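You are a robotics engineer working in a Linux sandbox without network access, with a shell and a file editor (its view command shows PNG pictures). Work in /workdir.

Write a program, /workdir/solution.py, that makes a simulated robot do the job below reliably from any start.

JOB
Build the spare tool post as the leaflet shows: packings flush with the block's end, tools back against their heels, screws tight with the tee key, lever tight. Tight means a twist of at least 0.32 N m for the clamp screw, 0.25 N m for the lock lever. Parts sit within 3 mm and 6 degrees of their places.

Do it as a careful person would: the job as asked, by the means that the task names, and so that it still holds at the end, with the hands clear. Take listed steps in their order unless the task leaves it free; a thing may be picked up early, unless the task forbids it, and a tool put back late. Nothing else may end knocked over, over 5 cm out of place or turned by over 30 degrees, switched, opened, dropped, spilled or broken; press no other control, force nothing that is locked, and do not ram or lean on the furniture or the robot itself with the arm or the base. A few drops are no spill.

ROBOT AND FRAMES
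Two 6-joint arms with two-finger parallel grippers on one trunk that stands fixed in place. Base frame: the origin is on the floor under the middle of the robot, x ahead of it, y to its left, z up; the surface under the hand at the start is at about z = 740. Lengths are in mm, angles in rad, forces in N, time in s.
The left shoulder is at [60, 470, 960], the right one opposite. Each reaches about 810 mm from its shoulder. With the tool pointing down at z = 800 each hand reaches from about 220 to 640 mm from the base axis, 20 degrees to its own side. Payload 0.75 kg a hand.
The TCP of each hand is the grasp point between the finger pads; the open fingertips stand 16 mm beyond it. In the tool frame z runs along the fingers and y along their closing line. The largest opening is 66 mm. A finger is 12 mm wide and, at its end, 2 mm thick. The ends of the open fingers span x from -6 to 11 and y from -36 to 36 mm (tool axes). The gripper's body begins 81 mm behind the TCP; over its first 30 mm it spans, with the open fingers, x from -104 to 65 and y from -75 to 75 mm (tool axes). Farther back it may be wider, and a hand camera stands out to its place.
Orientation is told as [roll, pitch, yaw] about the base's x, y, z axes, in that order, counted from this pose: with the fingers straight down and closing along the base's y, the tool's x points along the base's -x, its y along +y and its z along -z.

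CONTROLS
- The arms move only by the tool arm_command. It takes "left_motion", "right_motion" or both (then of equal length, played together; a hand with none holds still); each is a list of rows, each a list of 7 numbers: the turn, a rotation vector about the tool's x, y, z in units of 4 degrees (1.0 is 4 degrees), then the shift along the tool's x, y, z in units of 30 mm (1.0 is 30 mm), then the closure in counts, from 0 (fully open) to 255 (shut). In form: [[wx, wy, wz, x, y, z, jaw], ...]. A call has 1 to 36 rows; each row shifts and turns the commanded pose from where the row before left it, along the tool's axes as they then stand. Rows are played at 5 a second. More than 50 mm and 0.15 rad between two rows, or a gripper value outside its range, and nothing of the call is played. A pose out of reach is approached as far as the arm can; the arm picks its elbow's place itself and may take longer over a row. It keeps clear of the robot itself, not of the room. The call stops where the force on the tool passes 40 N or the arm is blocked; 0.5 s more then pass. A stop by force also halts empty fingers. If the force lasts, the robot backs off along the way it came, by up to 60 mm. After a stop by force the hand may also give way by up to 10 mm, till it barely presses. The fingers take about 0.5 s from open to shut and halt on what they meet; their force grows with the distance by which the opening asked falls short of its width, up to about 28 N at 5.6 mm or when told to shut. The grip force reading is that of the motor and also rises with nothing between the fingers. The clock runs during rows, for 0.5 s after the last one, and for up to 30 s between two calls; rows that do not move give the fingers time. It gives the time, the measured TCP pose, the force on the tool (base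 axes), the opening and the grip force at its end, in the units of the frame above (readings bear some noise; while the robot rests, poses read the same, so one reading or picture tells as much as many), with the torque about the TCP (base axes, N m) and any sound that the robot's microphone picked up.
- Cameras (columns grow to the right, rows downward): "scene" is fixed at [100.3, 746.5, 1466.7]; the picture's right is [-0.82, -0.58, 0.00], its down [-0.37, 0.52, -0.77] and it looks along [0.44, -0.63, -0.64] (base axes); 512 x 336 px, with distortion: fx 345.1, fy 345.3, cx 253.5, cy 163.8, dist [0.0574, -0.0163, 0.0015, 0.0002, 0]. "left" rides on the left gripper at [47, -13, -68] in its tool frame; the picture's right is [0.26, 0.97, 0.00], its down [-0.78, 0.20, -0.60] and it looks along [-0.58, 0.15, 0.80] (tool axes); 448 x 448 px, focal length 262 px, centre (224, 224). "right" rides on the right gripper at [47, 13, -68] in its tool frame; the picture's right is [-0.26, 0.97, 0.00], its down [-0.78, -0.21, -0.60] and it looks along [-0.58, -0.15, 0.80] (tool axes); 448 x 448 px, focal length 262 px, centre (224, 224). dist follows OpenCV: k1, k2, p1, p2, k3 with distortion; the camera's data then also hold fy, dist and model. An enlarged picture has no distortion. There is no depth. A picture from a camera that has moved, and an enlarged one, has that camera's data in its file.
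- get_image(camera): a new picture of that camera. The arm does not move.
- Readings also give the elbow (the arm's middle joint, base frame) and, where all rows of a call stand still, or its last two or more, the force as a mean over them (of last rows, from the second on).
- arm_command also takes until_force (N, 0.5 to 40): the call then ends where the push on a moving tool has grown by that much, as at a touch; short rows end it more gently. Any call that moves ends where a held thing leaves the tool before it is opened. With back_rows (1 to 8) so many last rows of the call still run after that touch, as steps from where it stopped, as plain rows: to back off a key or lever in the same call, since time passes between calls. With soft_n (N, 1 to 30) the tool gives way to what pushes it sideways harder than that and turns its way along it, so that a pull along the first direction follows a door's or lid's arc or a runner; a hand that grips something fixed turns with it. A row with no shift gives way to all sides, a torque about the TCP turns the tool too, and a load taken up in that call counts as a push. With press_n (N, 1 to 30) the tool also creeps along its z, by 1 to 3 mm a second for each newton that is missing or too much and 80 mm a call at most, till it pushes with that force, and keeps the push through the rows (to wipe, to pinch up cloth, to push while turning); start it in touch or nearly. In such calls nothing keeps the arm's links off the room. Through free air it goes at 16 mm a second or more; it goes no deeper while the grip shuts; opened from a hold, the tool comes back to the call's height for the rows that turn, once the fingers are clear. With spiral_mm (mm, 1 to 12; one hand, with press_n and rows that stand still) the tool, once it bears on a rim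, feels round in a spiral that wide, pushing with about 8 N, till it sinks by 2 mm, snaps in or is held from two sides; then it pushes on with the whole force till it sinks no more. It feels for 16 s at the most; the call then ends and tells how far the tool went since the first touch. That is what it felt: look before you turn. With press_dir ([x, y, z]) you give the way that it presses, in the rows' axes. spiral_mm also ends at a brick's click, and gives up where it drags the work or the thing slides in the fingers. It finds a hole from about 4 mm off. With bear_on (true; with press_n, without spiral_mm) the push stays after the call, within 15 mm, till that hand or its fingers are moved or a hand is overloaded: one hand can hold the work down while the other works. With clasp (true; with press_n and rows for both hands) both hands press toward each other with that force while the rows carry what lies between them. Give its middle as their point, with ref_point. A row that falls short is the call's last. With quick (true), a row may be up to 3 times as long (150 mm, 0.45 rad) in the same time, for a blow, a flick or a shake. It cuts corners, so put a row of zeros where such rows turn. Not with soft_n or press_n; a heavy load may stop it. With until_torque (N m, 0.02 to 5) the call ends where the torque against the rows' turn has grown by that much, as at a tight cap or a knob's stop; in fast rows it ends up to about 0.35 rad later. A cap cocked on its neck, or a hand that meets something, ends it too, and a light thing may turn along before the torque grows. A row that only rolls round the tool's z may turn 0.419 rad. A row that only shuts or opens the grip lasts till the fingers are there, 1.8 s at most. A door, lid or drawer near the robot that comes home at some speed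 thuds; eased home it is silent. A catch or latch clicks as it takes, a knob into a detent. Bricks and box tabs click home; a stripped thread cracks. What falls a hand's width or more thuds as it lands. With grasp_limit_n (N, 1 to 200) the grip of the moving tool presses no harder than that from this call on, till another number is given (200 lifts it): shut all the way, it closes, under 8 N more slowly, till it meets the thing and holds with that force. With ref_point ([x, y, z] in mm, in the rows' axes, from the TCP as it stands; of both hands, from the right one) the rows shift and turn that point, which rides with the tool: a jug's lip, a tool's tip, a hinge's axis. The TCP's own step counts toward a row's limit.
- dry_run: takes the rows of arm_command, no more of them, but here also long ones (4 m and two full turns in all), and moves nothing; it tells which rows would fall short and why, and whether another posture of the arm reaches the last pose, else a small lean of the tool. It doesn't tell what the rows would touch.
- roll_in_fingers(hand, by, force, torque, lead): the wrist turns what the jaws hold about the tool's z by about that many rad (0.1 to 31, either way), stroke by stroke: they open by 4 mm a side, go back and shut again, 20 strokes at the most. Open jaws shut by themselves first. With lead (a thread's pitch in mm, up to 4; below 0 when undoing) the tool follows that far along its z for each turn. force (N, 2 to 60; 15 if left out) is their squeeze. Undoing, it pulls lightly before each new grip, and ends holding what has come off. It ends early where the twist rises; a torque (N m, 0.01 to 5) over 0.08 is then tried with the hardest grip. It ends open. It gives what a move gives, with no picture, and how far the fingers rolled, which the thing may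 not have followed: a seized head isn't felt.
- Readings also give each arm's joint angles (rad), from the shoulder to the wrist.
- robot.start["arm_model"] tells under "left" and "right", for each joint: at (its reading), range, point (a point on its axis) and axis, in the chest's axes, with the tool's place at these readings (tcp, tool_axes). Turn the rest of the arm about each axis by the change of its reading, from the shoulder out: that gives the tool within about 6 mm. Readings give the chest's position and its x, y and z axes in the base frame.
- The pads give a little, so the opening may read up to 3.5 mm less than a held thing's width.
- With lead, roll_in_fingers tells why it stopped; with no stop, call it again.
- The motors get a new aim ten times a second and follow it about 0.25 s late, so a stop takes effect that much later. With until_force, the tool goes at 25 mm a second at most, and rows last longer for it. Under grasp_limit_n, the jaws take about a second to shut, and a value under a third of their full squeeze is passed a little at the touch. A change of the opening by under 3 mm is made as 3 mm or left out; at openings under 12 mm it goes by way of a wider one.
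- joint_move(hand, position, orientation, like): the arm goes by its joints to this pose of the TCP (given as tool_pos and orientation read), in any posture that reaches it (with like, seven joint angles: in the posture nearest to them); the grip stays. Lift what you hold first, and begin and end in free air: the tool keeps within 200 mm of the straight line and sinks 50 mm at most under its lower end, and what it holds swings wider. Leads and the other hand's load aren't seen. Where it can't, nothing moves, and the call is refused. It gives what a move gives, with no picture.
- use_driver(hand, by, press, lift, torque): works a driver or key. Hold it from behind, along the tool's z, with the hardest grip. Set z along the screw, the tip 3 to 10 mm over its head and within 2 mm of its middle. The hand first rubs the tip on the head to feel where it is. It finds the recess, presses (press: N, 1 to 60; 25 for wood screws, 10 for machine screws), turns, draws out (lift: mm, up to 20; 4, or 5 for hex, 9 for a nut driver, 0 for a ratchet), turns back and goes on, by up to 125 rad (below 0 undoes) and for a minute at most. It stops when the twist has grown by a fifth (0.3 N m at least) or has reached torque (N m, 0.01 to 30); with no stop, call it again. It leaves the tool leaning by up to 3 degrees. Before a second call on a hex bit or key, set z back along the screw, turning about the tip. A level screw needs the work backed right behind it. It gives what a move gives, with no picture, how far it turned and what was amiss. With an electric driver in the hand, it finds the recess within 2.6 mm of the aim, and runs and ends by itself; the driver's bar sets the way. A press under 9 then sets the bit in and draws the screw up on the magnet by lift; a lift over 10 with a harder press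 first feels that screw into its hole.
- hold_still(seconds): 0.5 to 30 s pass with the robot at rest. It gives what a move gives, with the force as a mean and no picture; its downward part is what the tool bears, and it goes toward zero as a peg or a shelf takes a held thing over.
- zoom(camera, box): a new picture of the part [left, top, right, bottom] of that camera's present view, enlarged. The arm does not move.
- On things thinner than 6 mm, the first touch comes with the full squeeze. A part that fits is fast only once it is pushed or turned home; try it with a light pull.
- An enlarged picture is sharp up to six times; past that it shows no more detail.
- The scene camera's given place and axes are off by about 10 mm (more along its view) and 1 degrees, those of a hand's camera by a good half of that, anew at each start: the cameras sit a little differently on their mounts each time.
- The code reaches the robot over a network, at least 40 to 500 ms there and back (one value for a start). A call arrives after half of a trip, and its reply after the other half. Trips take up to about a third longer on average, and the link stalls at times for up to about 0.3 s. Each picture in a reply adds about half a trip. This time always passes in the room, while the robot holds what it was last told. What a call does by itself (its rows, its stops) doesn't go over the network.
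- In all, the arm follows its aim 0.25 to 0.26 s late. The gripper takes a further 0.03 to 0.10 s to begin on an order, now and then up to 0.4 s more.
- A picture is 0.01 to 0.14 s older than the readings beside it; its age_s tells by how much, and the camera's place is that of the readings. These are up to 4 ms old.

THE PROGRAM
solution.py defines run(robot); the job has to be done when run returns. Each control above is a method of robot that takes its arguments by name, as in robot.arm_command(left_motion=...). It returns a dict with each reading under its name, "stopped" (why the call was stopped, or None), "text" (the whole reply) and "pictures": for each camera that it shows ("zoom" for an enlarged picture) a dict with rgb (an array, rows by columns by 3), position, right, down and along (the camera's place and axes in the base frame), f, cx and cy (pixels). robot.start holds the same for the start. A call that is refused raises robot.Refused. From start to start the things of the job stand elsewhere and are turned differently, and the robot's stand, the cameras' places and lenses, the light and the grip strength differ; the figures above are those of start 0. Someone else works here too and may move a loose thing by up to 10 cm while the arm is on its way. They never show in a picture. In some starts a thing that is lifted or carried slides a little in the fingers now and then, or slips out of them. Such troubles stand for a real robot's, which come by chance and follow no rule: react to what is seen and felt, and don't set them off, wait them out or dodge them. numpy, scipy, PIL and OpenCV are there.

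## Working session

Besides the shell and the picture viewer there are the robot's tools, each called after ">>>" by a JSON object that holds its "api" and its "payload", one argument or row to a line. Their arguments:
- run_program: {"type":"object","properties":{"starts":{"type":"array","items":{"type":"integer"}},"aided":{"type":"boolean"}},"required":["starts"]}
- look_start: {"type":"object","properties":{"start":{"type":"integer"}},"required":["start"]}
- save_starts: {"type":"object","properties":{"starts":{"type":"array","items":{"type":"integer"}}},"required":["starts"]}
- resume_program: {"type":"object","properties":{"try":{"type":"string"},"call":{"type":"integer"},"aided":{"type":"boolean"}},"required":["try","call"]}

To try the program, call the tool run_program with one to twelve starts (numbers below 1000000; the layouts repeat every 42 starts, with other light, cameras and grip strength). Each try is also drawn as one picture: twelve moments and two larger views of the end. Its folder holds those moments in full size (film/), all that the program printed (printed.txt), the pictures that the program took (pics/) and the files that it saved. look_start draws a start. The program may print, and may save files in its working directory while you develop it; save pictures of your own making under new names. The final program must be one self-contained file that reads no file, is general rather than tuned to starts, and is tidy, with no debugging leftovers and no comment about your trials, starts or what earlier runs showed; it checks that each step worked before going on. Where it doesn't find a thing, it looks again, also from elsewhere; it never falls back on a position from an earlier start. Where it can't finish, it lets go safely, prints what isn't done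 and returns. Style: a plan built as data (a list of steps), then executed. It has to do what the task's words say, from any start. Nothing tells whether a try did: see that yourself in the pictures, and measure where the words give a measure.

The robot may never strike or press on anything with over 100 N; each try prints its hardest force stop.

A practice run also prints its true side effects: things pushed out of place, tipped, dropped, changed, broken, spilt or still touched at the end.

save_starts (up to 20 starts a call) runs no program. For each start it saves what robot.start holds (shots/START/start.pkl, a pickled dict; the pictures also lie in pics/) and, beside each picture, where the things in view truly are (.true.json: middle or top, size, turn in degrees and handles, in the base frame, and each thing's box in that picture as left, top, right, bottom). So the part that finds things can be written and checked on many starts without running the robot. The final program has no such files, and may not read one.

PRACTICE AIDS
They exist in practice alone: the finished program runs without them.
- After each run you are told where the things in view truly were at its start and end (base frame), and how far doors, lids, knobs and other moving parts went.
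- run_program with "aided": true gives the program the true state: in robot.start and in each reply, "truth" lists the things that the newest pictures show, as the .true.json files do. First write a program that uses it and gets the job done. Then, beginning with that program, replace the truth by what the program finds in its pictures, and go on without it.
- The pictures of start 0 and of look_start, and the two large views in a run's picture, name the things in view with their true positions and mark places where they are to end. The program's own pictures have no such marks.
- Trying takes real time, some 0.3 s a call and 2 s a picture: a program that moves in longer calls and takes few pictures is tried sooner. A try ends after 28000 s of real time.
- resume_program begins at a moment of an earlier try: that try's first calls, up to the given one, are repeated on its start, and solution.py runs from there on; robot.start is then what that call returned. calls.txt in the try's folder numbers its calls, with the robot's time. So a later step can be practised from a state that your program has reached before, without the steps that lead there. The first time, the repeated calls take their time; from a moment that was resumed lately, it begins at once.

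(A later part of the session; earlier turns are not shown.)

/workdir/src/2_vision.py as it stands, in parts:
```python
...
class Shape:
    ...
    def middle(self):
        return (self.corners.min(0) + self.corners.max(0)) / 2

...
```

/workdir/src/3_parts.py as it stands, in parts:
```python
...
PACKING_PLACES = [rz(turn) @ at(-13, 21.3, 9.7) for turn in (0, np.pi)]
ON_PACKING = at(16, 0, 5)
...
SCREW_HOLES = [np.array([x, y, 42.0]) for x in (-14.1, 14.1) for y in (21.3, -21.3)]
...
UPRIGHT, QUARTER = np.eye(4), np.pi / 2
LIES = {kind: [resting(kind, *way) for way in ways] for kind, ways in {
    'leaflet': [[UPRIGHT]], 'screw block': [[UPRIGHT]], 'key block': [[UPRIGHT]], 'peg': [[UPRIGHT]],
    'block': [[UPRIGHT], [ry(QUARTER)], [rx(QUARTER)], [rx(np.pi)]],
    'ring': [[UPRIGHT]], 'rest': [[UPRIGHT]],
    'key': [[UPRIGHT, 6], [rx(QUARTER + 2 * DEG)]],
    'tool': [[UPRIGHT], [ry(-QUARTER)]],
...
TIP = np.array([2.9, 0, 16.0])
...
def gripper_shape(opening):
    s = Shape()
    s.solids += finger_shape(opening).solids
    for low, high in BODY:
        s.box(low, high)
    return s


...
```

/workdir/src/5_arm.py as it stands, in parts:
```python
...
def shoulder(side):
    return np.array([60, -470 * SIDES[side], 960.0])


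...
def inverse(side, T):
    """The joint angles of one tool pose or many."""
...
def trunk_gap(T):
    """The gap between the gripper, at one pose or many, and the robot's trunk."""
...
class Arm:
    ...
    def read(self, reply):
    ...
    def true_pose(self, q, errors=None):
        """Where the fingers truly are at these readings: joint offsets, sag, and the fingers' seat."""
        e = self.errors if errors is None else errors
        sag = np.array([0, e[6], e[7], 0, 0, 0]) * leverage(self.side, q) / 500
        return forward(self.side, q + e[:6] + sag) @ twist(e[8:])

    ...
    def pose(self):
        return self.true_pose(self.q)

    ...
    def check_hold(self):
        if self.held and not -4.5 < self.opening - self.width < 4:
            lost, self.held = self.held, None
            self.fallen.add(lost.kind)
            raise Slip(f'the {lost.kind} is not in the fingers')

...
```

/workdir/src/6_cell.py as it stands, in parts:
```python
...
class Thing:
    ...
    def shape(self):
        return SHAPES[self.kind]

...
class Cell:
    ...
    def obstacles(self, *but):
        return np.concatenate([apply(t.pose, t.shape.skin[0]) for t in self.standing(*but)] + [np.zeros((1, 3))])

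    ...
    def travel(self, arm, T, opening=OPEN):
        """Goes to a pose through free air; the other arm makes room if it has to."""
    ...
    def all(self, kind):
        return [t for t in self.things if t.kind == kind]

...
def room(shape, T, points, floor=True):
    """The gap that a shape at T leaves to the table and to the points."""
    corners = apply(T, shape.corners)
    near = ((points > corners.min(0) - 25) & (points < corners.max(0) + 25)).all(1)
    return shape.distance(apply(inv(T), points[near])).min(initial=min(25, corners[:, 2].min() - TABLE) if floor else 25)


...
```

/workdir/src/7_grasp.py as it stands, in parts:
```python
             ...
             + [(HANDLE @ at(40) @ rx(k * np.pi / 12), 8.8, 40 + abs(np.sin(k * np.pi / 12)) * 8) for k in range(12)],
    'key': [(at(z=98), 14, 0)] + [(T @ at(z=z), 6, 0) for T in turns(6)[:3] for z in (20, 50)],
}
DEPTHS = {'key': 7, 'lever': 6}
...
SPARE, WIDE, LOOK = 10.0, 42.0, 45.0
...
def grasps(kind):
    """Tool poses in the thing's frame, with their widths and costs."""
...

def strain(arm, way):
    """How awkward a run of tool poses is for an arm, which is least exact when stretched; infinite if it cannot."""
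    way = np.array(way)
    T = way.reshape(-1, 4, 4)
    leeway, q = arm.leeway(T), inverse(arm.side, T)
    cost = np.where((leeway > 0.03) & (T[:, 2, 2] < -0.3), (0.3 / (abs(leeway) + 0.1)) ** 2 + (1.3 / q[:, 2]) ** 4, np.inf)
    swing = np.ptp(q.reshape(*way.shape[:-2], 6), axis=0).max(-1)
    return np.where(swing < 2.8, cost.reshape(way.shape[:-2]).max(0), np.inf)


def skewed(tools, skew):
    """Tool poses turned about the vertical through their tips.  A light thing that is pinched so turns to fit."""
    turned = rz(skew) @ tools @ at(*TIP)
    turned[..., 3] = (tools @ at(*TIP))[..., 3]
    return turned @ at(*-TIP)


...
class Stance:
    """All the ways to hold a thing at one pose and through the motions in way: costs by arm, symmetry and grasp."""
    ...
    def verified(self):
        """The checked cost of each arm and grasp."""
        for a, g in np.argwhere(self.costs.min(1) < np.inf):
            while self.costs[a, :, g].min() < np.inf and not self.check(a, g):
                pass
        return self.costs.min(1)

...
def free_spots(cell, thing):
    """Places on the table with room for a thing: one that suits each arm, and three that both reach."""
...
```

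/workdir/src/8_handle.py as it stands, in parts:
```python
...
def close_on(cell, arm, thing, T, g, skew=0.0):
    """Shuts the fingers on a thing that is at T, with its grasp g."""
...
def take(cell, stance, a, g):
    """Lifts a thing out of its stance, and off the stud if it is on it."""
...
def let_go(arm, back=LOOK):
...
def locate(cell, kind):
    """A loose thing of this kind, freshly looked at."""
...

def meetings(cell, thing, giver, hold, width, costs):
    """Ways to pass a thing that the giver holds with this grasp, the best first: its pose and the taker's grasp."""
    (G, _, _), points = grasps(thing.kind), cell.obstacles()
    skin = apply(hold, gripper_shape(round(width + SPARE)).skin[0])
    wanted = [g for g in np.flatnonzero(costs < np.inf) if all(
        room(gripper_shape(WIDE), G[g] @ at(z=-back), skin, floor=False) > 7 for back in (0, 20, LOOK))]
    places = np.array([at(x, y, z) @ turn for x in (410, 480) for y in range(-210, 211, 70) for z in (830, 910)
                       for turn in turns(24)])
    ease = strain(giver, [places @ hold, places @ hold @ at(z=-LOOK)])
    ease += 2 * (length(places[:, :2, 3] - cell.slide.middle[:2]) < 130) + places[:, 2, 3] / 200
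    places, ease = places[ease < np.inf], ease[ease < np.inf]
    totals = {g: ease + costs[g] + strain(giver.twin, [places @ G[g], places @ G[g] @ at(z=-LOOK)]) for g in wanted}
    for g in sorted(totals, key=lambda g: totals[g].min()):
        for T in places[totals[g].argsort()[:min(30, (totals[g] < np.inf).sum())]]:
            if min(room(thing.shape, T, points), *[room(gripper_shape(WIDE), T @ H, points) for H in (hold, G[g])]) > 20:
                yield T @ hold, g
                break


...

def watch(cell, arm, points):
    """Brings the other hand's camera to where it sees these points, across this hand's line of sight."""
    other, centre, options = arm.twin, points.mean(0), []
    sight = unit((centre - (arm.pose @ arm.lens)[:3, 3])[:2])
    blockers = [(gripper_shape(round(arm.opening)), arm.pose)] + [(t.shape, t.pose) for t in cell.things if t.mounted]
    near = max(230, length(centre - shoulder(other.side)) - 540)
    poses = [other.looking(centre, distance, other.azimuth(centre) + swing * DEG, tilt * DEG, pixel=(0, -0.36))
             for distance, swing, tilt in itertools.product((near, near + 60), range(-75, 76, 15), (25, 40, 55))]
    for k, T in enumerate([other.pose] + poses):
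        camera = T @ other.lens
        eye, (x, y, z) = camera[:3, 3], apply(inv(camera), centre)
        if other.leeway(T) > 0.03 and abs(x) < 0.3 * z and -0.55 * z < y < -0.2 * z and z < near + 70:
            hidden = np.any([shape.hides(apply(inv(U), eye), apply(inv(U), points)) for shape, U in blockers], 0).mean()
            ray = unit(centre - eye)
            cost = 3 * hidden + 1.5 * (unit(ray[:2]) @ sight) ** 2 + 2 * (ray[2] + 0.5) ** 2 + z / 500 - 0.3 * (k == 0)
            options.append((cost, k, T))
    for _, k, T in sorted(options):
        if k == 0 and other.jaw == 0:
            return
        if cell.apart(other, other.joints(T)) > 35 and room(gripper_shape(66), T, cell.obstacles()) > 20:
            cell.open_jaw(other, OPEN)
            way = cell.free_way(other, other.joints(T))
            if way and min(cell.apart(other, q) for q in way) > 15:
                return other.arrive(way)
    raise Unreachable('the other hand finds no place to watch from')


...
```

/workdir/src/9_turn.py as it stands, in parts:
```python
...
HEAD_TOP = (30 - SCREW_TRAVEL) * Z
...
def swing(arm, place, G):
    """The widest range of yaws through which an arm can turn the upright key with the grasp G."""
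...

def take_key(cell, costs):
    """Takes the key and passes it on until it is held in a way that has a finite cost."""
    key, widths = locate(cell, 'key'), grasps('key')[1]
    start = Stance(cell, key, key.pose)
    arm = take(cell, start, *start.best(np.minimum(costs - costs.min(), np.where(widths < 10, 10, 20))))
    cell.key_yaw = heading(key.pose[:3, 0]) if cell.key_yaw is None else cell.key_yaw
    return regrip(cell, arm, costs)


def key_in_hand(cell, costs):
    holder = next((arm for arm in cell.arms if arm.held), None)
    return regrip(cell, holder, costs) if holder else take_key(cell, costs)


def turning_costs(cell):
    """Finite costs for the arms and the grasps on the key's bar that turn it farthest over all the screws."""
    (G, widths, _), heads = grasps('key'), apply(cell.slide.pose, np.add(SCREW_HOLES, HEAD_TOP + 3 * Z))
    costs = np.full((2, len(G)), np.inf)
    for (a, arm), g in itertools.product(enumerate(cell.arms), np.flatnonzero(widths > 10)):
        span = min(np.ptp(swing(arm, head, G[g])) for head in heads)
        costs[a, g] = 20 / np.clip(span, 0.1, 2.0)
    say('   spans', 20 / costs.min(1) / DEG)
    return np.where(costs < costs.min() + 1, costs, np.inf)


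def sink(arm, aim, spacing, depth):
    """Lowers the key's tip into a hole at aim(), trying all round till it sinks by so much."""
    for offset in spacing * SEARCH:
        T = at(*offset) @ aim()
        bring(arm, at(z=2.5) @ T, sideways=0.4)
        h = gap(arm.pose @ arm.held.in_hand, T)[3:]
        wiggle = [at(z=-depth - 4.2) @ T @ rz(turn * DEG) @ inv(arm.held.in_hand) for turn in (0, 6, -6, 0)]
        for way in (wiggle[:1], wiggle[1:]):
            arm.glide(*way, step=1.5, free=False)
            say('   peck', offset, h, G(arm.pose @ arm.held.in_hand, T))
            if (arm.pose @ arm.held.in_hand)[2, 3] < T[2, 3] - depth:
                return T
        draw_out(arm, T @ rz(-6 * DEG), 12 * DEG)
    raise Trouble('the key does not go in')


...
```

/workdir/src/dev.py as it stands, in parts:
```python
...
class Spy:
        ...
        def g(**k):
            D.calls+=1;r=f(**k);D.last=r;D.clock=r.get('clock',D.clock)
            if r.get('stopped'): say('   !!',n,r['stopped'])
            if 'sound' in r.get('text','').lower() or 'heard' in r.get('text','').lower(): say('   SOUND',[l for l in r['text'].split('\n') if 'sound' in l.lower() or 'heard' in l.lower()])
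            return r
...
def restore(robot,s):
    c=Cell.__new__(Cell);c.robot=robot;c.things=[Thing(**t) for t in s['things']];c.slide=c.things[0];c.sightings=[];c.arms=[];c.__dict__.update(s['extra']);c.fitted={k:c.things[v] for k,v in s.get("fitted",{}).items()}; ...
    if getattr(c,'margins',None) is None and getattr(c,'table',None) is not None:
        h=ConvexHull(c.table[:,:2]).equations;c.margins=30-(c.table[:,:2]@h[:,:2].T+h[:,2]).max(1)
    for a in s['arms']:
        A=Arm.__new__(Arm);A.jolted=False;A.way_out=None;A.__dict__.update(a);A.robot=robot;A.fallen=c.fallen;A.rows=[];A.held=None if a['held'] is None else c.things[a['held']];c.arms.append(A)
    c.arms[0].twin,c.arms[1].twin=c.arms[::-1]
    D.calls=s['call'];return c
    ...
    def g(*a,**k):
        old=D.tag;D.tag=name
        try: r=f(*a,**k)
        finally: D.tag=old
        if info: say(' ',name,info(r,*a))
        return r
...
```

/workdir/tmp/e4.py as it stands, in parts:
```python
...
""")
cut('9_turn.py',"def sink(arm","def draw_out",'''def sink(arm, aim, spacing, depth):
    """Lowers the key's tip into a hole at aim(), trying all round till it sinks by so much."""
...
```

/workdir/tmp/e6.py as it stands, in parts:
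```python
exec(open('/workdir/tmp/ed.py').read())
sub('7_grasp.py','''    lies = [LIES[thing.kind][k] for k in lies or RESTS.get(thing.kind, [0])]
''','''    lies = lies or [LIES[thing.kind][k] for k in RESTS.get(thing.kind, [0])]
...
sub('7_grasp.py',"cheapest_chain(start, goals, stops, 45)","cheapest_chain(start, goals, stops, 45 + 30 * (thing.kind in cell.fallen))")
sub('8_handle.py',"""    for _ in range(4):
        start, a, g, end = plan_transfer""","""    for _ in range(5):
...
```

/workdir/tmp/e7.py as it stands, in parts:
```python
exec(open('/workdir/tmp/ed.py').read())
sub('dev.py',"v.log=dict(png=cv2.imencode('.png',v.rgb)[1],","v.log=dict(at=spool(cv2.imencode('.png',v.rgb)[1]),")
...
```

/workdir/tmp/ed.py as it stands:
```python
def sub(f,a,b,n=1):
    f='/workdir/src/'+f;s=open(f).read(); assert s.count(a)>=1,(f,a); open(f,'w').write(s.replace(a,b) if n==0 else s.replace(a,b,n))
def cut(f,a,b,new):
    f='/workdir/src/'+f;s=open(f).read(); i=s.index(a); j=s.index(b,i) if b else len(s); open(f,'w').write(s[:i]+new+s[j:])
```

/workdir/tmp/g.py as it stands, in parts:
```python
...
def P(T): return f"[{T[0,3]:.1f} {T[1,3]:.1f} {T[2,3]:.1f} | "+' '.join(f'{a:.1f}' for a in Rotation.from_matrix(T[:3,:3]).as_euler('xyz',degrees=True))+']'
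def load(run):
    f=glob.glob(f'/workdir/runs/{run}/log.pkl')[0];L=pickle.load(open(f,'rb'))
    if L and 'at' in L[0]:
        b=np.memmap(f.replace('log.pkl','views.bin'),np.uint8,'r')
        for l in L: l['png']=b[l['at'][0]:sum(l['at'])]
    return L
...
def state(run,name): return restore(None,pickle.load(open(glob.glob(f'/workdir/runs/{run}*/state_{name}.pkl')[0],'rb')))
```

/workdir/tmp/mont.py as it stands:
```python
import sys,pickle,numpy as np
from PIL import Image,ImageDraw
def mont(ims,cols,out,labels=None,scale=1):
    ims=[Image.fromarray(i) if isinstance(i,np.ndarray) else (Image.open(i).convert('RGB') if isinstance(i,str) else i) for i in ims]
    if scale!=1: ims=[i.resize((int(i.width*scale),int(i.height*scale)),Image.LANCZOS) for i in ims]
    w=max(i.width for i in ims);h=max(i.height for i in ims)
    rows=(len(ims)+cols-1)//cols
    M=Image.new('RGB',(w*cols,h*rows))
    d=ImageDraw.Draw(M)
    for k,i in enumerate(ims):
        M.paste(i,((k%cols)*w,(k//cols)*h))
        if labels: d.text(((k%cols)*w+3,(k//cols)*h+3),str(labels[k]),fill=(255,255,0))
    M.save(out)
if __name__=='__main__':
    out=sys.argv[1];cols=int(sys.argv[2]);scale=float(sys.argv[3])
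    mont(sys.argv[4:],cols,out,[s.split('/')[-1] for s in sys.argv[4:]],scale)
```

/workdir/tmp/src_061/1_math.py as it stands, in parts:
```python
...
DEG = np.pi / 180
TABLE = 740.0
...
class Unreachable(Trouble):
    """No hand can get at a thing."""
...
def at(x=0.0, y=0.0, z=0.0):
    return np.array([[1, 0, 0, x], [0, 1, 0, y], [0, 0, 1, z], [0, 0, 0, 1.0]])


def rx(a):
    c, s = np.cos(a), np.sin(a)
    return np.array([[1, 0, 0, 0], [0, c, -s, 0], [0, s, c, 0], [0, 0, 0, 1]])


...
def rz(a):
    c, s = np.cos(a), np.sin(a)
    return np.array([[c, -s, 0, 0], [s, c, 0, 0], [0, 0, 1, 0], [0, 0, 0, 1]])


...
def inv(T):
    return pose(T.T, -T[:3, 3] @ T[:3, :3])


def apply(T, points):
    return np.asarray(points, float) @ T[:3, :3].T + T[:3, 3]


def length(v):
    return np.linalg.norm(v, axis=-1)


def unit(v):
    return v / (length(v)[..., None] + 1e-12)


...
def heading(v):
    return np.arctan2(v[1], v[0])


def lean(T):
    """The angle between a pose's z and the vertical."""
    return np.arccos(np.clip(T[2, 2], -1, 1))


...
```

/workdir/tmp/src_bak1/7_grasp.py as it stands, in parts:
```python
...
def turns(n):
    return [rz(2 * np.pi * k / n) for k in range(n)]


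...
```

```bash
cd /workdir && cat > tmp/d1.py <<'E'
exec(open('/workdir/tmp/g.py').read())
run='062_start84'
M=pickle.load(open(f'runs/{run}/moves.pkl','rb'));c=state(run,2);arm=c.arms[1]
for m in M:
    if 114<=m['call']<=140 and m['side']=='right': print(m['call'],P(arm.true_pose(m['q'])),m['q'],trunk_gap(arm.true_pose(m['q'])))
E
python tmp/d1.py; W=190 ./L 062_start87 70 200 | uniq | head -40; ls runs/062_start84/
```

```text
114 [601.9 -372.6 848.7 | 179.9 67.8 175.9] [ 0.28  0.58  2.   -2.53  0.66  2.84] 100.0
116 [679.4 -359.7 837.3 | -179.5 67.7 175.8] [ 0.26  0.76  1.64 -2.38  0.52  2.65] 100.0
120 [682.1 -359.3 831.9 | 179.5 68.2 175.0] [ 0.26  0.78  1.62 -2.41  0.53  2.68] 100.0
121 [681.3 -359.0 830.1 | 179.9 67.6 175.4] [ 0.26  0.78  1.62 -2.4   0.52  2.67] 100.0
122 [681.6 -358.9 830.5 | 179.9 67.7 175.5] [ 0.26  0.78  1.62 -2.4   0.52  2.67] 100.0
123 [681.7 -359.1 830.8 | -180.0 67.7 175.6] [ 0.26  0.78  1.62 -2.4   0.52  2.67] 100.0
124 [681.8 -359.2 831.0 | 179.9 67.8 175.5] [ 0.26  0.78  1.62 -2.41  0.52  2.67] 100.0
125 [681.4 -359.7 830.4 | -179.6 67.6 175.8] [ 0.26  0.78  1.62 -2.4   0.52  2.66] 100.0
126 [682.0 -359.4 818.8 | -180.0 68.2 175.5] [ 0.26  0.82  1.61 -2.44  0.55  2.71] 100.0
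127 [681.3 -359.7 800.6 | -179.3 68.2 176.2] [ 0.26  0.86  1.6  -2.47  0.57  2.74] 100.0
129 [639.8 -356.2 817.0 | -179.6 68.2 175.9] [ 0.29  0.74  1.8  -2.48  0.65  2.79] 100.0
/workdir/runs/062_start87
 74 154s look key block 0.5 [513.6 -74.5 739.8 | -0.0 -1.5 27.0]
 74 154s inspect key block False [497.9 -68.5 740.2 | 0.0 0.1 -67.1] (rot [0. 0. 0.] mm [0. 0. 0.])
 78 190s look screw 1.41 [333.1 -168.4 746.1 | -0.2 82.1 148.1]
 78 190s inspect screw True [333.1 -168.4 746.1 | -0.2 82.1 148.1] (rot [0.64 0.68 18.75] mm [2.51 3.53 2.27])
 82 200s look screw 1.33 [360.9 -320.8 745.5 | -0.1 82.8 31.1]
 82 200s inspect screw True [360.9 -320.8 745.5 | -0.1 82.8 31.1] (rot [0.09 -0.19 6.82] mm [0.9 -0.89 1.63])
 82 200s ##### key round
 82 200s spans [114.59 15.]
 86 210s look key 1.27 [683.8 -249.2 745.6 | -0.1 -0.3 -87.3]
 86 210s inspect key True [683.8 -249.2 745.6 | -0.1 -0.3 -87.3] (rot [0.13 0.98 179.47] mm [0.12 -0.45 -0.39])
 94 229s take key right skew 0 moved (rot [0.99 0.42 1.77] mm [2.09 0.49 -1.14]) opening 4.8 of 6 tilt 68 score 0.59
 106 259s ##### stow
 111 271s look key block 1.67 [683.9 -249.1 739.4 | 0.3 -0.0 -87.4]
 111 271s inspect key block True [683.9 -249.1 739.4 | 0.3 -0.0 -87.4] (rot [-0.19 -0.24 -0.67] mm [1.2 -0.51 -1.51])
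 125 305s stand [682.7 -250.2 739.6 | 0.5 -0.4 -87.6] [683.9 -250.2 739.4 | 0.3 -0.0 -87.4] [610.0 -277.5 789.6 | 1.7 0.3 -86.2] block[500, 279, 761]y165t0 e key[611, -274, 844]y-84t1
 130 312s (rot [-0.51 1.89 0.85] mm [-2.93 -2.14 11.47]) block[500, 279, 761]y165t0 e key[685, -247, 839]y-83t2
 133 320s peck [0. 0. 0.] [0.05 -0.28 2.78] (rot [0.4 -0.98 0.09] mm [3.75 1.66 -0.41])
 134 324s peck [0. 0. 0.] [0.05 -0.28 2.78] (rot [0.49 -1. 0.07] mm [3.8 1.4 -0.5])
 137 328s (rot [-0.09 -0.32 0.97] mm [2. -0.17 13.]) block[500, 279, 761]y165t0 e key[688, -246, 840]y-84t0
 144 341s peck [1.7 0. 0.] [0.72 -0.69 2.81] (rot [0.52 -1.19 0.06] mm [3.55 1.29 -0.24])
 145 345s peck [1.7 0. 0.] [0.72 -0.69 2.81] (rot [0.9 -1.09 0.04] mm [5.87 1.06 -0.3])
 148 349s (rot [0.22 -0.41 0.] mm [3.43 0.55 12.82]) block[500, 279, 761]y165t0 e key[689, -245, 840]y-86t1
 154 362s peck [0.85 1.47 0.] [0.23 -0.09 2.97] (rot [0.21 -0.16 0.23] mm [-0.94 0.82 -11.95])
 155 364s down (rot [0.16 -0.01 0.24] mm [0.29 2.36 -0.09])
   TB stow_key,_i,inspect,look_from_above,travel Trouble: the right arm has no free way
   TB recover,travel Trouble: the right arm has no free way
 168 393s look key block 1.66 [684.7 -247.2 739.5 | 0.3 -0.2 -87.3]
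 168 393s inspect key block True [684.7 -247.2 739.5 | 0.3 -0.2 -87.3] (rot [0.14 0.29 0.33] mm [2.08 2.96 -0.06])
 172 403s look key 1.27 [684.8 -247.0 745.2 | -0.0 0.2 94.2]
 172 403s inspect key True [684.8 -247.0 745.2 | -0.0 0.2 94.2] (rot [-0.09 0.06 179.45] mm [1.93 0.84 -0.29])
 177 413s look key 1.26 [685.0 -247.0 745.4 | -0.1 0.2 94.1]
 177 413s inspect key True [685.0 -247.0 745.4 | -0.1 0.2 94.1] (rot [0.01 -0.04 -0.01] mm [0.22 -0. 0.18])
 190 441s take key right skew 0 moved (rot [-0.2 -0.22 -0.78] mm [-1.67 -0.96 -0.37]) opening 4.8 of 6 tilt 67 score 0.56
 192 443s stand [682.9 -248.4 739.9 | 0.5 -0.4 -87.5] [683.0 -247.7 739.5 | 0.3 -0.2 -87.3] [614.0 -268.6 792.9 | 2.3 0.9 -86.6] block[500, 279, 761]y165t0 e key[614, -266, 846]y-85t1
 196 450s (rot [-1.12 1.89 0.55] mm [-4.63 -1.8 12.11]) block[500, 279, 761]y165t0 e key[684, -244, 839]y-83t2
 198 456s peck [0. 0. 0.] [-0.2 -0.19 2.02] (rot [0.04 -0.46 -0.12] mm [1.98 -0.89 -9.11])
 199 458s down (rot [0.02 -0.27 -0.03] mm [0.93 -0.51 0.8])
calls.txt
film
film.png
log.pkl
log.txt
moves.pkl
pics
printed.txt
solution.py
state_0.pkl
state_1.pkl
state_2.pkl
views.bin
```

```bash
cd /workdir && W=190 ./L 062_start86 70 130 | uniq | head -20; W=190 ./L 062_start100 70 130 | uniq | head -20; for s in 87 96 94 95; do W=200 ./L 062_start$s | grep -A14 "DROP key" | grep -v "screw"; done
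```

```text
/workdir/runs/062_start86
 74 163s ##### key round
 74 163s spans [114.59 60.]
 78 200s look key 1.26 [635.5 -300.7 745.5 | -0.5 -0.2 -96.6]
 78 200s inspect key True [635.5 -300.7 745.5 | -0.5 -0.2 -96.6] (rot [-0.85 -0.69 -179.83] mm [-2.52 -0.1 -0.56])
 88 228s take key right skew 0 moved (rot [-0.19 0.27 0.69] mm [2.37 -0.25 1.47]) opening 4.7 of 6 tilt 60 score 0.56
   TB key_round,key_in_hand,take_key,regrip,hand_over Trouble: the hands cannot pass the key
 90 231s spans [114.59 60.]
   TB key_round,key_in_hand,regrip,hand_over Trouble: the hands cannot pass the key
 92 234s spans [114.59 60.]
   TB key_round,key_in_hand,regrip,hand_over Trouble: the hands cannot pass the key
 94 238s spans [114.59 60.]
   TB key_round,key_in_hand,regrip,hand_over Trouble: the hands cannot pass the key
 95 239s inspect key block False [634.9 -302.0 741.3 | 0.0 0.0 -99.7] (rot [0. 0. 0.] mm [0. 0. 0.])
 129 323s look lever 1.21 [524.3 -100.4 756.0 | -90.8 7.6 -61.6]
 129 323s inspect lever True [524.3 -100.4 756.0 | -90.8 7.6 -61.6] (rot [-126.25 119.56 24.5] mm [-19.74 -22.09 0.97])
/workdir/runs/062_start100
 75 158s ##### key round
 75 158s spans [114.59 85.]
 79 192s look key 1.33 [408.1 -359.6 744.9 | 0.1 -0.0 91.6]
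 79 192s inspect key True [408.1 -359.6 744.9 | 0.1 -0.0 91.6] (rot [0.03 0.22 -0.63] mm [-0.34 -0.09 -0.67])
 86 210s take key right skew 0 moved (rot [-0.18 -0.39 -0.04] mm [1.59 0.25 -1.01]) opening 4.8 of 6 tilt 7 score 0.65
   TB key_round,key_in_hand,take_key,regrip,hand_over Trouble: the hands cannot pass the key
 88 213s spans [114.59 85.]
   TB key_round,key_in_hand,regrip,hand_over Trouble: the hands cannot pass the key
 90 216s spans [114.59 85.]
   TB key_round,key_in_hand,regrip,hand_over Trouble: the hands cannot pass the key
 92 220s spans [114.59 85.]
   TB key_round,key_in_hand,regrip,hand_over Trouble: the hands cannot pass the key
 95 228s look key block 1.79 [407.4 -360.7 744.9 | 0.3 0.2 -178.5]
 95 228s inspect key block True [407.4 -360.7 744.9 | 0.3 0.2 -178.5] (rot [-0.25 -0.08 -0.27] mm [-1.19 -0.61 4.75])
 97 231s stand [408.3 -358.9 740.5 | 0.1 -0.2 -178.5] [406.4 -357.7 744.9 | 0.3 0.2 -178.5] [331.6 -383.3 799.9 | 0.4 0.6 -88.5] block[294, 182, 761]y-154t0 e key[324, -385, 853]y-89t1
 100 234s (rot [0.33 -0.13 -0.37] mm [-0.45 -0.21 9.12]) block[294, 182, 761]y-154t0 e key[401, -361, 836]y-89t1
 105 244s peck [0. 0. 0.] [0.26 -0.24 2.51] (rot [0.12 -0.03 0.03] mm [0.12 -0.75 -11.54])
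 106 247s down (rot [-0.02 0.21 -0.02] mm [-1.67 -1.69 0.31])
 112 259s look key 1.32 [406.3 -361.1 744.7 | -0.7 0.8 91.8]
 230 533s DROP key [565.6 604.3 890.5 | 158.6 1.6 109.0]
 231 534s SOUND ['heard: thud']
   TB key_drop,fumble,check_hold Slip: the key is not in the fingers
 236 548s spans [114.59 15.]
 240 556s look key 0.25 [411.3 -61.3 831.7 | 0.7 0.9 142.9]
 240 556s inspect key False [410.0 -65.6 831.4 | 0.0 0.3 137.7] (rot [0. 0. 0.] mm [0. 0. 0.])
 274 621s look key block 0.51 [503.6 -69.9 740.4 | -0.2 -0.9 130.9]
 274 621s inspect key block False [502.9 -77.9 740.0 | 0.1 0.1 -75.2] (rot [0. 0. 0.] mm [0. 0. 0.])
 351 821s look key block 0.54 [514.2 -80.8 740.2 | -0.5 -0.2 25.7]
 159 380s DROP key [549.7 506.4 903.8 | -156.3 4.0 -94.7]
 160 381s SOUND ['heard: thud']
   TB key_drop,fumble,check_hold Slip: the key is not in the fingers
 165 395s spans [75. 35.]
 169 404s look key 0.14 [407.2 -0.0 833.2 | 0.2 0.9 88.0]
 169 404s inspect key False [411.1 1.2 834.0 | 0.2 0.3 90.1] (rot [0. 0. 0.] mm [0. 0. 0.])
 233 557s look lever 1.23 [700.3 -225.9 753.4 | -91.1 8.4 120.3]
 233 557s inspect lever True [700.3 -225.9 753.4 | -91.1 8.4 120.3] (rot [1.03 -0.71 3.34] mm [2.23 2.16 -1.1])
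   TB key_drop,key_in_hand,take_key,locate Trouble: no key is found
 271 662s spans [75. 35.]
   TB key_drop,key_in_hand,take_key,locate Trouble: no key is found
 162 428s DROP key [497.3 378.8 860.8 | -165.5 4.2 -117.6]
   TB key_drop,fumble,check_hold Slip: the key is not in the fingers
 168 438s spans [114.59 95.]
 172 447s look key 0.19 [405.2 149.0 911.5 | -0.9 0.0 90.3]
 172 447s inspect key False [412.6 142.3 910.6 | -1.3 0.1 75.1] (rot [0. 0. 0.] mm [0. 0. 0.])
 207 524s look key 0.84 [411.2 360.7 750.0 | 91.6 0.0 173.1]
 211 531s look key 0.73 [413.2 360.6 748.2 | 90.5 -0.4 173.3]
 211 531s inspect key False [345.7 444.3 745.8 | 0.0 -0.0 -7.9] (rot [0. 0. 0.] mm [0. 0. 0.])
 280 730s look key 1.24 [411.7 343.6 748.8 | 92.2 -0.3 173.1]
 280 730s inspect key True [411.7 343.6 748.8 | 92.2 -0.3 173.1] (rot [-0.44 0.35 -0.53] mm [0.22 -0.97 -1.42])
 284 738s spans [114.59 95.]
 288 746s look key 1.2 [411.4 344.0 747.8 | 92.2 -0.5 173.0]
 288 746s inspect key True [411.4 344.0 747.8 | 92.2 -0.5 173.0] (rot [0.1 0.26 -0.05] mm [-0.29 0.35 -0.99])
```

```bash
cd /workdir && cat > tmp/e8.py <<'E'
exec(open('/workdir/tmp/ed.py').read())
cut('7_grasp.py',"def strain(arm","def skewed",'''def strain(arm, way):
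    """How awkward a run of tool poses is for an arm, which is least exact when stretched; infinite if it cannot."""
    way = np.array(way)
    costs, downward = np.full(way.shape[1:-2], np.inf), (way[..., 2, 2] < -0.3).all(0)
    if downward.any():
        T = way[:, downward].reshape(-1, 4, 4)
        leeway, q = arm.leeway(T).reshape(len(way), -1), inverse(arm.side, T).reshape(len(way), -1, 6)
        cost = np.where(leeway > 0.03, (0.3 / (abs(leeway) + 0.1)) ** 2 + (1.3 / q[..., 2]) ** 4, np.inf)
        costs[downward] = np.where(np.ptp(q, axis=0).max(1) < 2.8, cost.max(0), np.inf)
    return costs


''')
sub('7_grasp.py',"""for T in turns(6)[:3] for z in (20, 50)],""","""for T in turns(6)[:3] for z in (20, 50)]
           + [(T @ at(20, y, 97.7) @ rx(QUARTER), 16.5, 2) for T in turns(2) for y in (-3, 3)],""")
cut('8_handle.py',"def meetings(","def watch(",'''def meeting_places(cell, thing):
    """Poses in free air at which the hands may pass a thing, with their costs."""
    tilts, points = (0, 45, -45, 90, -90) if thing.kind in cell.fallen else [0], cell.obstacles(thing)
    places = [at(x, y, z) @ turn @ rx(tilt * DEG) for x in (410, 480) for y in range(-210, 211, 70) for z in (840, 920)
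              for turn in turns(24)[:12] for tilt in tilts]
    places = np.array([T for T in places if room(thing.shape, T, points) > 20])
    return places, 2 * (length(places[:, :2, 3] - cell.slide.middle[:2]) < 130) + (places[:, 2, 3] - TABLE) / 200


def hands_fit(kind, *pair):
    """Tells whether, with these two grasps, each hand can come and go while the other one holds the thing."""
    G, widths, _ = grasps(kind)
    skins = [apply(G[g], gripper_shape(round(widths[g] + SPARE)).skin[0]) for g in pair]
    return all(room(gripper_shape(WIDE if back == LOOK else round(widths[g] + 2 * SPARE)), G[g] @ at(z=-back), skin, False) > 7
               for back in (0, 20, LOOK) for g, skin in zip(pair, skins[::-1]))


class Relay:
    """The ways to pass a thing from hand to hand: costs by the grasps of the left and of the right hand."""

    def __init__(self, cell, thing):
        self.kind, self.points, G = thing.kind, cell.obstacles(thing), grasps(thing.kind)[0]
        self.places, costs = meeting_places(cell, thing)
        self.ease = np.float32([[strain(arm, [self.places @ H, self.places @ H @ at(z=-70)]) + costs / 2 for H in G]
                                for arm in cell.arms])
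        self.costs = np.array([(row[fine] + self.ease[1][:, fine]).min(1, initial=np.inf) + 4
                               for row, fine in zip(self.ease[0], self.ease[0] < np.inf)])
        for point, least in ((TIP, 25), (-100 * Z, 125)):
            spots = (G @ at(*point))[:, :3, 3]
            self.costs[length(spots[:, None] - spots) < least] = np.inf

    def place(self, left, right):
        """The best free place to meet with these grasps.  If there is none, they are ruled out."""
        totals, holds = self.ease[0, left] + self.ease[1, right], grasps(self.kind)[0][[left, right]]
        for T in self.places[totals.argsort()[:hands_fit(self.kind, left, right) * min(12, (totals < np.inf).sum())]]:
            if all(room(gripper_shape(WIDE), T @ H, self.points) > 20 for H in holds):
                return T
        self.costs[left, right] = np.inf

    def chain(self, firsts, lasts):
        """The cheapest first arm and grasp; then, for each hand-over, its place and the taker's grasp."""
        while True:
            links, to_go = np.array([self.costs, self.costs.T]), [lasts]
            for _ in range(3):
                to_go.append(np.minimum(lasts, (links + to_go[-1][::-1, None]).min(2)))
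            if (totals := firsts + to_go.pop()).min() == np.inf:
                raise Unreachable(f'the hands cannot pass the {self.kind}')
            (a, g), passes = (first := np.unravel_index(totals.argmin(), totals.shape)), []
            while to_go and (sums := links[a, g] + to_go.pop()[1 - a]).min() < lasts[a, g]:
                taken = sums.argmin()
                passes.append((self.place(*(g, taken)[::1 - 2 * a]), taken))
                a, g = 1 - a, taken
            if all(T is not None for T, _ in passes):
                return first, passes


def plan_relay(cell, thing, firsts, lasts):
    """How to get from a first to a last hold on a thing, by costs for each arm and grasp; as in Relay.chain."""
    if (totals := firsts + lasts).min() < firsts.min() + lasts.min() + 9:
        return np.unravel_index(totals.argmin(), totals.shape), []
    return Relay(cell, thing).chain(firsts, lasts)


def hand_over(cell, giver, T, g):
    """Passes the held thing, at the pose T, to the other hand."""
    taker, thing = giver.twin, giver.held
    cell.travel(giver, T @ inv(thing.in_hand))
    close_on(cell, taker, thing, giver.pose @ thing.in_hand, g)
    let_go(giver, 70)
    taker.check_hold()
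    return taker


''')
cut('9_turn.py',"def take_key","def sink(",'''def key_in_hand(cell, costs):
    """Gets the key into a hand, and passes it on until it is held well, by the costs for each arm and grasp."""
    if arm := next((arm for arm in cell.arms if arm.held), None):
        firsts = np.full(costs.shape, np.inf)
        firsts[cell.arms.index(arm), arm.grasp] = 0
        _, passes = plan_relay(cell, arm.held, firsts, costs)
    else:
        key = locate(cell, 'key')
        cell.key_yaw = heading(key.pose[:3, 0]) if cell.key_yaw is None else cell.key_yaw
        start = Stance(cell, key, key.pose, symmetries=turns(1))
        first, passes = plan_relay(cell, key, start.verified(), costs)
        arm = take(cell, start, *first)
    for T, g in passes:
        say('   pass', arm.side, P(T), grasps('key')[1][g], P(grasps('key')[0][g]))
        arm = hand_over(cell, arm, T, g)
    return arm


def turning_costs(cell):
    """Costs for the arms and the grasps on the key's bar, by how far they turn it over all the screws."""
    (G, widths, _), heads = grasps('key'), apply(cell.slide.pose, np.add(SCREW_HOLES, HEAD_TOP + 3 * Z))
    spans = np.zeros((2, len(G)))
    for (a, arm), g in itertools.product(enumerate(cell.arms), np.flatnonzero(widths == 14)):
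        spans[a, g] = min(np.ptp(swing(arm, head, G[g])) for head in heads)
    say('   spans', spans.max(1) / DEG)
    return np.where(spans >= min(spans.max(), 84 * DEG), 30 / np.clip(spans, 0.1, 2.0), np.inf)


''')
E
python tmp/e8.py
cat > tmp/rl.py <<'E'
exec(open('/workdir/tmp/g.py').read())
import time,os
def say(*a): print(*a,end=' ')
G_,W_,_=grasps('key');print(len(G_))
def d(a,g): return f"{'LR'[a]}w{W_[g]:.0f}z{(G_[g]@at(*TIP))[2,3]:.0f}t{180-lean(G_[g])/DEG:.0f}"
def show(first,passes):
    a,g=first;s=d(a,g)
    for T,h in passes: a=1-a;s+=f">{T[:3,3].astype(int).tolist()}{lean(T)/DEG:.0f}>"+d(a,h);g=h
    return s,a,g
rng=np.random.default_rng(0)
for f in sys.argv[1:]:
    c=restore(None,pickle.load(open(f'runs/{f}/state_1.pkl','rb')));stand=c.all('key block')[0];key=c.all('key')[0];yaw=heading(key.pose[:3,0]);B=c.slide.pose@at(z=8)
    keepers=[t for t in c.things if t.kind not in('sleeve','ring','block','packing','tool','screw')]
    c.things=keepers+[Thing('block',B,True)]+[Thing(k,B@p@o,True) for p in PACKING_PLACES for k,o in(('packing',at()),('tool',ON_PACKING))]
    if os.environ.get('Y'): yaw=rng.uniform(0,6.3);key.pose=at(*key.pose[:3,3])@rz(yaw)
    if os.environ.get('F'): c.fallen.add('key');key.pose=at(*free_spots(c,key)[rng.integers(3)])@rz(rng.uniform(0,6.3))@LIES['key'][1]
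    home=at(*apply(stand.pose,6*Z))@rz(yaw);away=at(*80*unit((shoulder('right')-stand.middle)*[1,1,0])+45*Z)
    print(f,c.slide.pose[:2,3].round(),end=' ');t=time.time();costs=turning_costs(c)
    try:
        s,a,g=show(*plan_relay(c,key,Stance(c,key,key.pose,symmetries=turns(1)).verified(),costs));print(s,f'{30/costs[a,g]/DEG:.0f}deg {time.time()-t:.0f}s',end=' || ');t=time.time()
        firsts=np.full(costs.shape,np.inf);firsts[a,g]=0;c.arms[a].held=key;assert not plan_relay(c,key,firsts,costs)[1]
        s,a,g=show(*plan_relay(c,key,firsts,Stance(c,key,home,[at(z=15),at(z=40),away],turns(1)).verified()));print(s,f'{time.time()-t:.0f}s',flush=True)
    except Trouble as e: print('FAIL',e,round(time.time()-t))
E
python tmp/rl.py 062_start{84,85,86,87,89,91,94,95,96,100}
```

```text
524
062_start84 [555.  31.]    spans [80. 35.] Rw6z47t68>[410, 210, 840]0>Lw14z92t22>[410, 0, 840]0>Rw6z47t68>[410, 0, 840]0>Lw14z94t52 80deg 2s || Lw14z94t52>[410, 0, 840]0>Rw6z47t68>[410, 0, 840]0>Lw14z92t22>[410, 210, 840]0>Rw6z47t68 1s
062_start85 [507. -24.]    spans [75. 95.] Rw14z93t45 95deg 1s || Rw14z93t45 1s
062_start86 [461.  82.]    spans [150.  60.] Rw6z45t45>[410, 0, 840]0>Lw14z93t45 115deg 2s || Lw14z93t45>[410, 0, 840]0>Rw6z45t45 1s
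062_start87 [512. 128.]    spans [145.  15.] Rw6z47t68>[410, -70, 840]0>Lw14z93t45 115deg 1s || Lw14z93t45>[410, -70, 840]0>Rw6z47t68 1s
062_start89 [512. -18.]    spans [ 75. 100.] Rw14z94t52 100deg 1s || Rw14z94t52 0s
062_start91 [505. -72.]    spans [ 40. 125.] Rw14z93t45 115deg 1s || Rw14z93t45 0s
062_start94 [461.  39.]    spans [125.  95.] Rw14z94t52 95deg 1s || Rw14z94t52 0s
062_start95 [407.  29.]    spans [150. 110.] Rw14z93t45 110deg 1s || Rw14z93t45 0s
062_start96 [560.  30.]    spans [75. 35.] Rw14z92t30>[410, -70, 920]0>Lw6z17t68>[410, 0, 920]0>Rw6z47t68>[410, 0, 840]0>Lw14z94t52 75deg 3s || Lw14z94t52>[410, 0, 840]0>Rw6z47t68>[410, 0, 920]0>Lw6z17t68>[410, -70, 920]0>Rw14z92t30 2s
062_start100 [416.  82.]    spans [330.  85.] Rw14z94t52 85deg 1s || Rw14z94t52 1s
```

```bash
cd /workdir && cat > tmp/rl2.py <<'E'
exec(open('/workdir/tmp/rl.py').read().split('for f in sys')[0])
for f in ('062_start84','062_start96'):
    c=state(f,1);key=c.all('key')[0];old=state(f,2);print('old',[(a.grasp,a.held is not None) for a in old.arms])
    c.things=[t for t in c.things if t.kind not in('sleeve','ring','block','packing','tool','screw')]
    heads=apply(c.slide.pose, np.add(SCREW_HOLES, HEAD_TOP + 3 * Z));print({g:(d(0,g),round(min(np.ptp(swing(c.arms[0], h, G_[g])) for h in heads)/DEG)) for g in np.flatnonzero(W_==14)})
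    st=Stance(c,key,key.pose,symmetries=turns(1)).verified();R=Relay(c,key);h=old.arms[0].grasp
    for g in np.flatnonzero(st[1]<np.inf):
        if W_[g]!=6: continue
        o=[]
        for h in np.flatnonzero(turning_costs.__call__(c)[0]<np.inf) if 0 else [old.arms[0].grasp]:
            pair=(g,h);skins = [apply(G_[k], gripper_shape(round(W_[k] + SPARE)).skin[0]) for k in pair]
            o.append((h,round(float(R.costs[h,g]),1),[round(float(room(gripper_shape(WIDE if back == LOOK else round(W_[k] + 2 * SPARE)), G_[k] @ at(z=-back), skin, False))) for k, skin in zip(pair, skins[::-1]) for back in (0, 20, LOOK)]))
        print(g,d(1,g),round(st[1,g],1),o)
E
python tmp/rl2.py | sed 's/np.int64//g' | cut -c1-900
```

```text
524
old [((6), True), ((171), False)]
{(0): ('Lw14z99t98', 35), (1): ('Lw14z98t90', 45), (2): ('Lw14z97t82', 45), (3): ('Lw14z96t75', 45), (4): ('Lw14z95t68', 35), (5): ('Lw14z94t60', 35), (6): ('Lw14z94t52', 80), (7): ('Lw14z93t45', 65), (8): ('Lw14z92t38', 25), (9): ('Lw14z92t30', 5), (10): ('Lw14z92t22', 5), (11): ('Lw14z91t15', 5), (12): ('Lw14z91t8', 5), (13): ('Lw14z91t0', 5), (14): ('Lw14z91t8', 5), (15): ('Lw14z91t15', 5), (16): ('Lw14z92t22', 5), (17): ('Lw14z92t30', 5), (18): ('Lw14z92t38', 5), (19): ('Lw14z93t45', 25), (20): ('Lw14z94t52', 35), (21): ('Lw14z94t60', 35), (22): ('Lw14z95t68', 35), (23): ('Lw14z96t75', 45), (24): ('Lw14z97t82', 45), (25): ('Lw14z98t90', 45), (26): ('Lw14z99t97', 35), (27): ('Lw14z99t98', 35), (28): ('Lw14z98t90', 45), (29): ('Lw14z97t82', 45), (30): ('Lw14z96t75', 45), (31): ('Lw14z95t68', 35), (32): ('Lw14z94t60', 35), (33): ('Lw14z94t52', 80), (34): ('Lw14z93t45', 65), (35): ('Lw14
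160 Rw6z46t52 5.1 [((6), inf, [3, 14, 19, 3, 10, 18])]
171 Rw6z47t68 2.0 [((6), inf, [14, 21, 25, 10, 19, 25])]
172 Rw6z46t60 2.6 [((6), inf, [10, 15, 24, 6, 15, 25])]
216 Rw6z46t52 3.0 [((6), inf, [-14, -17, -17, -12, -9, -4])]
217 Rw6z46t60 3.0 [((6), inf, [-13, -7, -7, -9, -9, -5])]
227 Rw6z47t68 3.3 [((6), inf, [-17, -11, 2, -11, -3, 0])]
228 Rw6z46t60 3.0 [((6), inf, [-17, -17, -9, -10, -5, -1])]
old [((6), True), ((107), False)]
{(0): ('Lw14z99t98', 35), (1): ('Lw14z98t90', 45), (2): ('Lw14z97t82', 45), (3): ('Lw14z96t75', 45), (4): ('Lw14z95t68', 35), (5): ('Lw14z94t60', 35), (6): ('Lw14z94t52', 75), (7): ('Lw14z93t45', 60), (8): ('Lw14z92t38', 15), (9): ('Lw14z92t30', 5), (10): ('Lw14z92t22', 5), (11): ('Lw14z91t15', 5), (12): ('Lw14z91t8', 5), (13): ('Lw14z91t0', 5), (14): ('Lw14z91t8', 5), (15): ('Lw14z91t15', 5), (16): ('Lw14z92t22', 0), (17): ('Lw14z92t30', 5), (18): ('Lw14z92t38', 10), (19): ('Lw14z93t45', 25), (20): ('Lw14z94t52', 35), (21): ('Lw14z94t60', 35), (22): ('Lw14z95t68', 35), (23): ('Lw14z96t75', 45), (24): ('Lw14z97t82', 45), (25): ('Lw14z98t90', 45), (26): ('Lw14z99t97', 35), (27): ('Lw14z99t98', 35), (28): ('Lw14z98t90', 45), (29): ('Lw14z97t82', 45), (30): ('Lw14z96t75', 45), (31): ('Lw14z95t68', 35), (32): ('Lw14z94t60', 35), (33): ('Lw14z94t52', 75), (34): ('Lw14z93t45', 60), (35): ('Lw1
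86 Rw6z47t68 1.5 [((6), inf, [-27, -27, -27, -29, -28, -17])]
87 Rw6z46t60 1.5 [((6), inf, [-28, -21, -15, -29, -18, -17])]
88 Rw6z46t52 1.5 [((6), inf, [-28, -27, -27, -28, -28, -22])]
89 Rw6z45t45 1.6 [((6), inf, [-28, -21, -18, -30, -30, -22])]
90 Rw6z43t8 2.2 [((6), inf, [-10, -10, 1, -6, -6, -4])]
91 Rw6z43t15 2.7 [((6), inf, [-10, -4, 5, -5, -6, -4])]
92 Rw6z44t22 3.8 [((6), inf, [-8, 1, 6, -5, -4, 5])]
93 Rw6z44t30 6.5 [((6), inf, [2, 5, 10, 1, 8, 16])]
111 Rw6z43t8 1.8 [((6), inf, [-29, -29, -29, -28, -23, -17])]
112 Rw6z43t15 1.7 [((6), inf, [-28, -26, -29, -28, -28, -17])]
113 Rw6z44t22 1.6 [((6), inf, [-29, -27, -26, -28, -28, -24])]
114 Rw6z44t30 1.6 [((6), inf, [-30, -29, -30, -29, -28, -23])]
115 Rw6z44t38 1.6 [((6), inf, [-28, -17, -20, -29, -29, -23])]
116 Rw6z45t45 1.6 [((6), inf, [-28, -22, -19, -29, -29, -22])]
117 Rw6z46t52 1.5 [((6), inf, [-16, -16, -16, -16, -16, -16])]
118 Rw6z46t60 1.5 [((6), inf, [-17, -17, -6, -6, -7, -8])]
160 Rw6z46t52 1.6 [((6), inf, [3, 14, 19, 3, 10, 18])]
171 Rw6z47t68 3.7 [((6), inf, [14, 21, 25, 10, 19, 25])]
172 Rw6z46t60 1.6 [((6), inf, [10, 15, 24, 6, 15, 25])]
```

```bash
cd /workdir && cat > tmp/e9.py <<'E'
exec(open('/workdir/tmp/ed.py').read())
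sub('8_handle.py',"for turn in turns(24)[:12] for tilt in tilts]","for turn in turns(24) for tilt in tilts]")
E
python tmp/e9.py; python tmp/rl.py 062_start{84,85,86,87,89,91,94,95,96,100}; Y=1 python tmp/rl.py 062_start{84,85,86,87,89,91,94,95,96,100} 062_start{84,85,86,87,89,91,94,95,96,100} | cut -c1-250
```

```text
524
062_start84 [555.  31.]    spans [80. 35.] Rw6z47t68>[410, 0, 840]0>Lw14z94t52 80deg 3s || Lw14z94t52>[410, 0, 840]0>Rw6z47t68 2s
062_start85 [507. -24.]    spans [75. 95.] Rw14z93t45 95deg 1s || Rw14z93t45 1s
062_start86 [461.  82.]    spans [150.  60.] Rw6z45t45>[410, 0, 840]0>Lw14z93t45 115deg 3s || Lw14z93t45>[410, 0, 840]0>Rw6z45t45 2s
062_start87 [512. 128.]    spans [145.  15.] Rw6z47t68>[410, -70, 840]0>Lw14z93t45 115deg 2s || Lw14z93t45>[410, -70, 840]0>Rw6z47t68 2s
062_start89 [512. -18.]    spans [ 75. 100.] Rw14z94t52 100deg 1s || Rw14z94t52 0s
062_start91 [505. -72.]    spans [ 40. 125.] Rw14z93t45 115deg 1s || Rw14z93t45 0s
062_start94 [461.  39.]    spans [125.  95.] Rw14z94t52 95deg 1s || Rw14z94t52 0s
062_start95 [407.  29.]    spans [150. 110.] Rw14z93t45 110deg 1s || Rw14z93t45 1s
062_start96 [560.  30.]    spans [75. 35.] Rw6z47t68>[410, 0, 840]0>Lw14z94t52 75deg 2s || Lw14z94t52>[410, 0, 840]0>Rw6z47t68 2s
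062_start100 [416.  82.]    spans [330.  85.] Rw14z94t52 85deg 1s || Rw14z94t52 1s
524
062_start84 [555.  31.]    spans [80. 35.] Rw6z47t68>[410, 0, 840]0>Lw14z94t52 80deg 3s || Lw14z94t52>[410, 0, 840]0>Rw6z47t68 2s
062_start85 [507. -24.]    spans [75. 95.] Rw14z93t45 95deg 1s || Rw14z93t45 1s
062_start86 [461.  82.]    spans [150.  60.] Rw6z47t68>[410, 0, 840]0>Lw14z92t38 115deg 2s || Lw14z92t38>[410, 0, 840]0>Rw6z47t68 2s
062_start87 [512. 128.]    spans [145.  15.] Rw6z47t68>[410, -70, 840]0>Lw14z93t45 115deg 2s || Lw14z93t45>[410, -70, 840]0>Rw6z47t68 2s
062_start89 [512. -18.]    spans [ 75. 100.] Rw14z94t52 100deg 1s || Rw14z94t52 0s
062_start91 [505. -72.]    spans [ 40. 125.] Rw14z93t45 115deg 1s || Rw14z93t45 0s
062_start94 [461.  39.]    spans [125.  95.] Rw14z94t52 95deg 1s || Rw14z94t52 0s
062_start95 [407.  29.]    spans [150. 110.] Rw14z93t45 110deg 1s || Rw14z93t45 1s
062_start96 [560.  30.]    spans [75. 35.] Rw6z47t68>[410, 0, 840]0>Lw14z94t52 75deg 2s || Lw14z94t52>[410, 0, 840]0>Rw6z47t68 2s
062_start100 [416.  82.]    spans [330.  85.] Rw14z94t52 85deg 1s || Rw14z94t52 1s
062_start84 [555.  31.]    spans [80. 35.] Rw6z46t60>[410, 0, 840]0>Lw14z94t52 80deg 2s || Lw14z94t52>[410, 0, 840]0>Rw6z46t60 2s
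062_start85 [507. -24.]    spans [75. 95.] Rw6z47t68>[410, 70, 840]0>Lw6z17t68>[410, 70, 840]0>Rw14z93t45 95deg 2s || Rw14z93t45>[410, 70, 840]0>Lw6z17t68>[410, 70, 920]0>Rw6z46t60 2s
062_start86 [461.  82.]    spans [150.  60.] Rw6z47t68>[410, 0, 840]0>Lw14z92t38 115deg 2s || Lw14z92t38>[410, 0, 840]0>Rw6z47t68 2s
062_start87 [512. 128.]    spans [145.  15.] Rw14z95t68>[410, -70, 840]0>Lw6z47t68>[410, -70, 840]0>Rw6z17t68>[410, -70, 840]0>Lw14z93t45 115deg 2s || Lw14z93t45>[410, -70, 840]0>Rw6z17t68>[410, -70, 840]0>Lw6z47t68>[410, -70, 840]0>Rw14z95t68 2s
062_start89 [512. -18.]    spans [ 75. 100.] Rw14z94t52 100deg 1s || Rw14z94t52 0s
062_start91 [505. -72.]    spans [ 40. 125.] Rw14z93t45 115deg 1s || Rw14z93t45 0s
062_start94 [461.  39.]    spans [125.  95.] Rw14z94t52 95deg 1s || Rw14z94t52 0s
062_start95 [407.  29.]    spans [150. 110.] Rw6z47t68>[410, 140, 840]0>Lw14z92t30 115deg 2s || Lw14z92t30>[410, 140, 840]0>Rw6z47t68 2s
062_start96 [560.  30.]    spans [75. 35.] Rw6z45t45>[410, 0, 840]0>Lw14z94t52 75deg 3s || Lw14z94t52>[410, 0, 840]0>Rw6z45t45 2s
062_start100 [416.  82.]    spans [330.  85.] Rw14z94t52 85deg 1s || Rw14z94t52 1s
```

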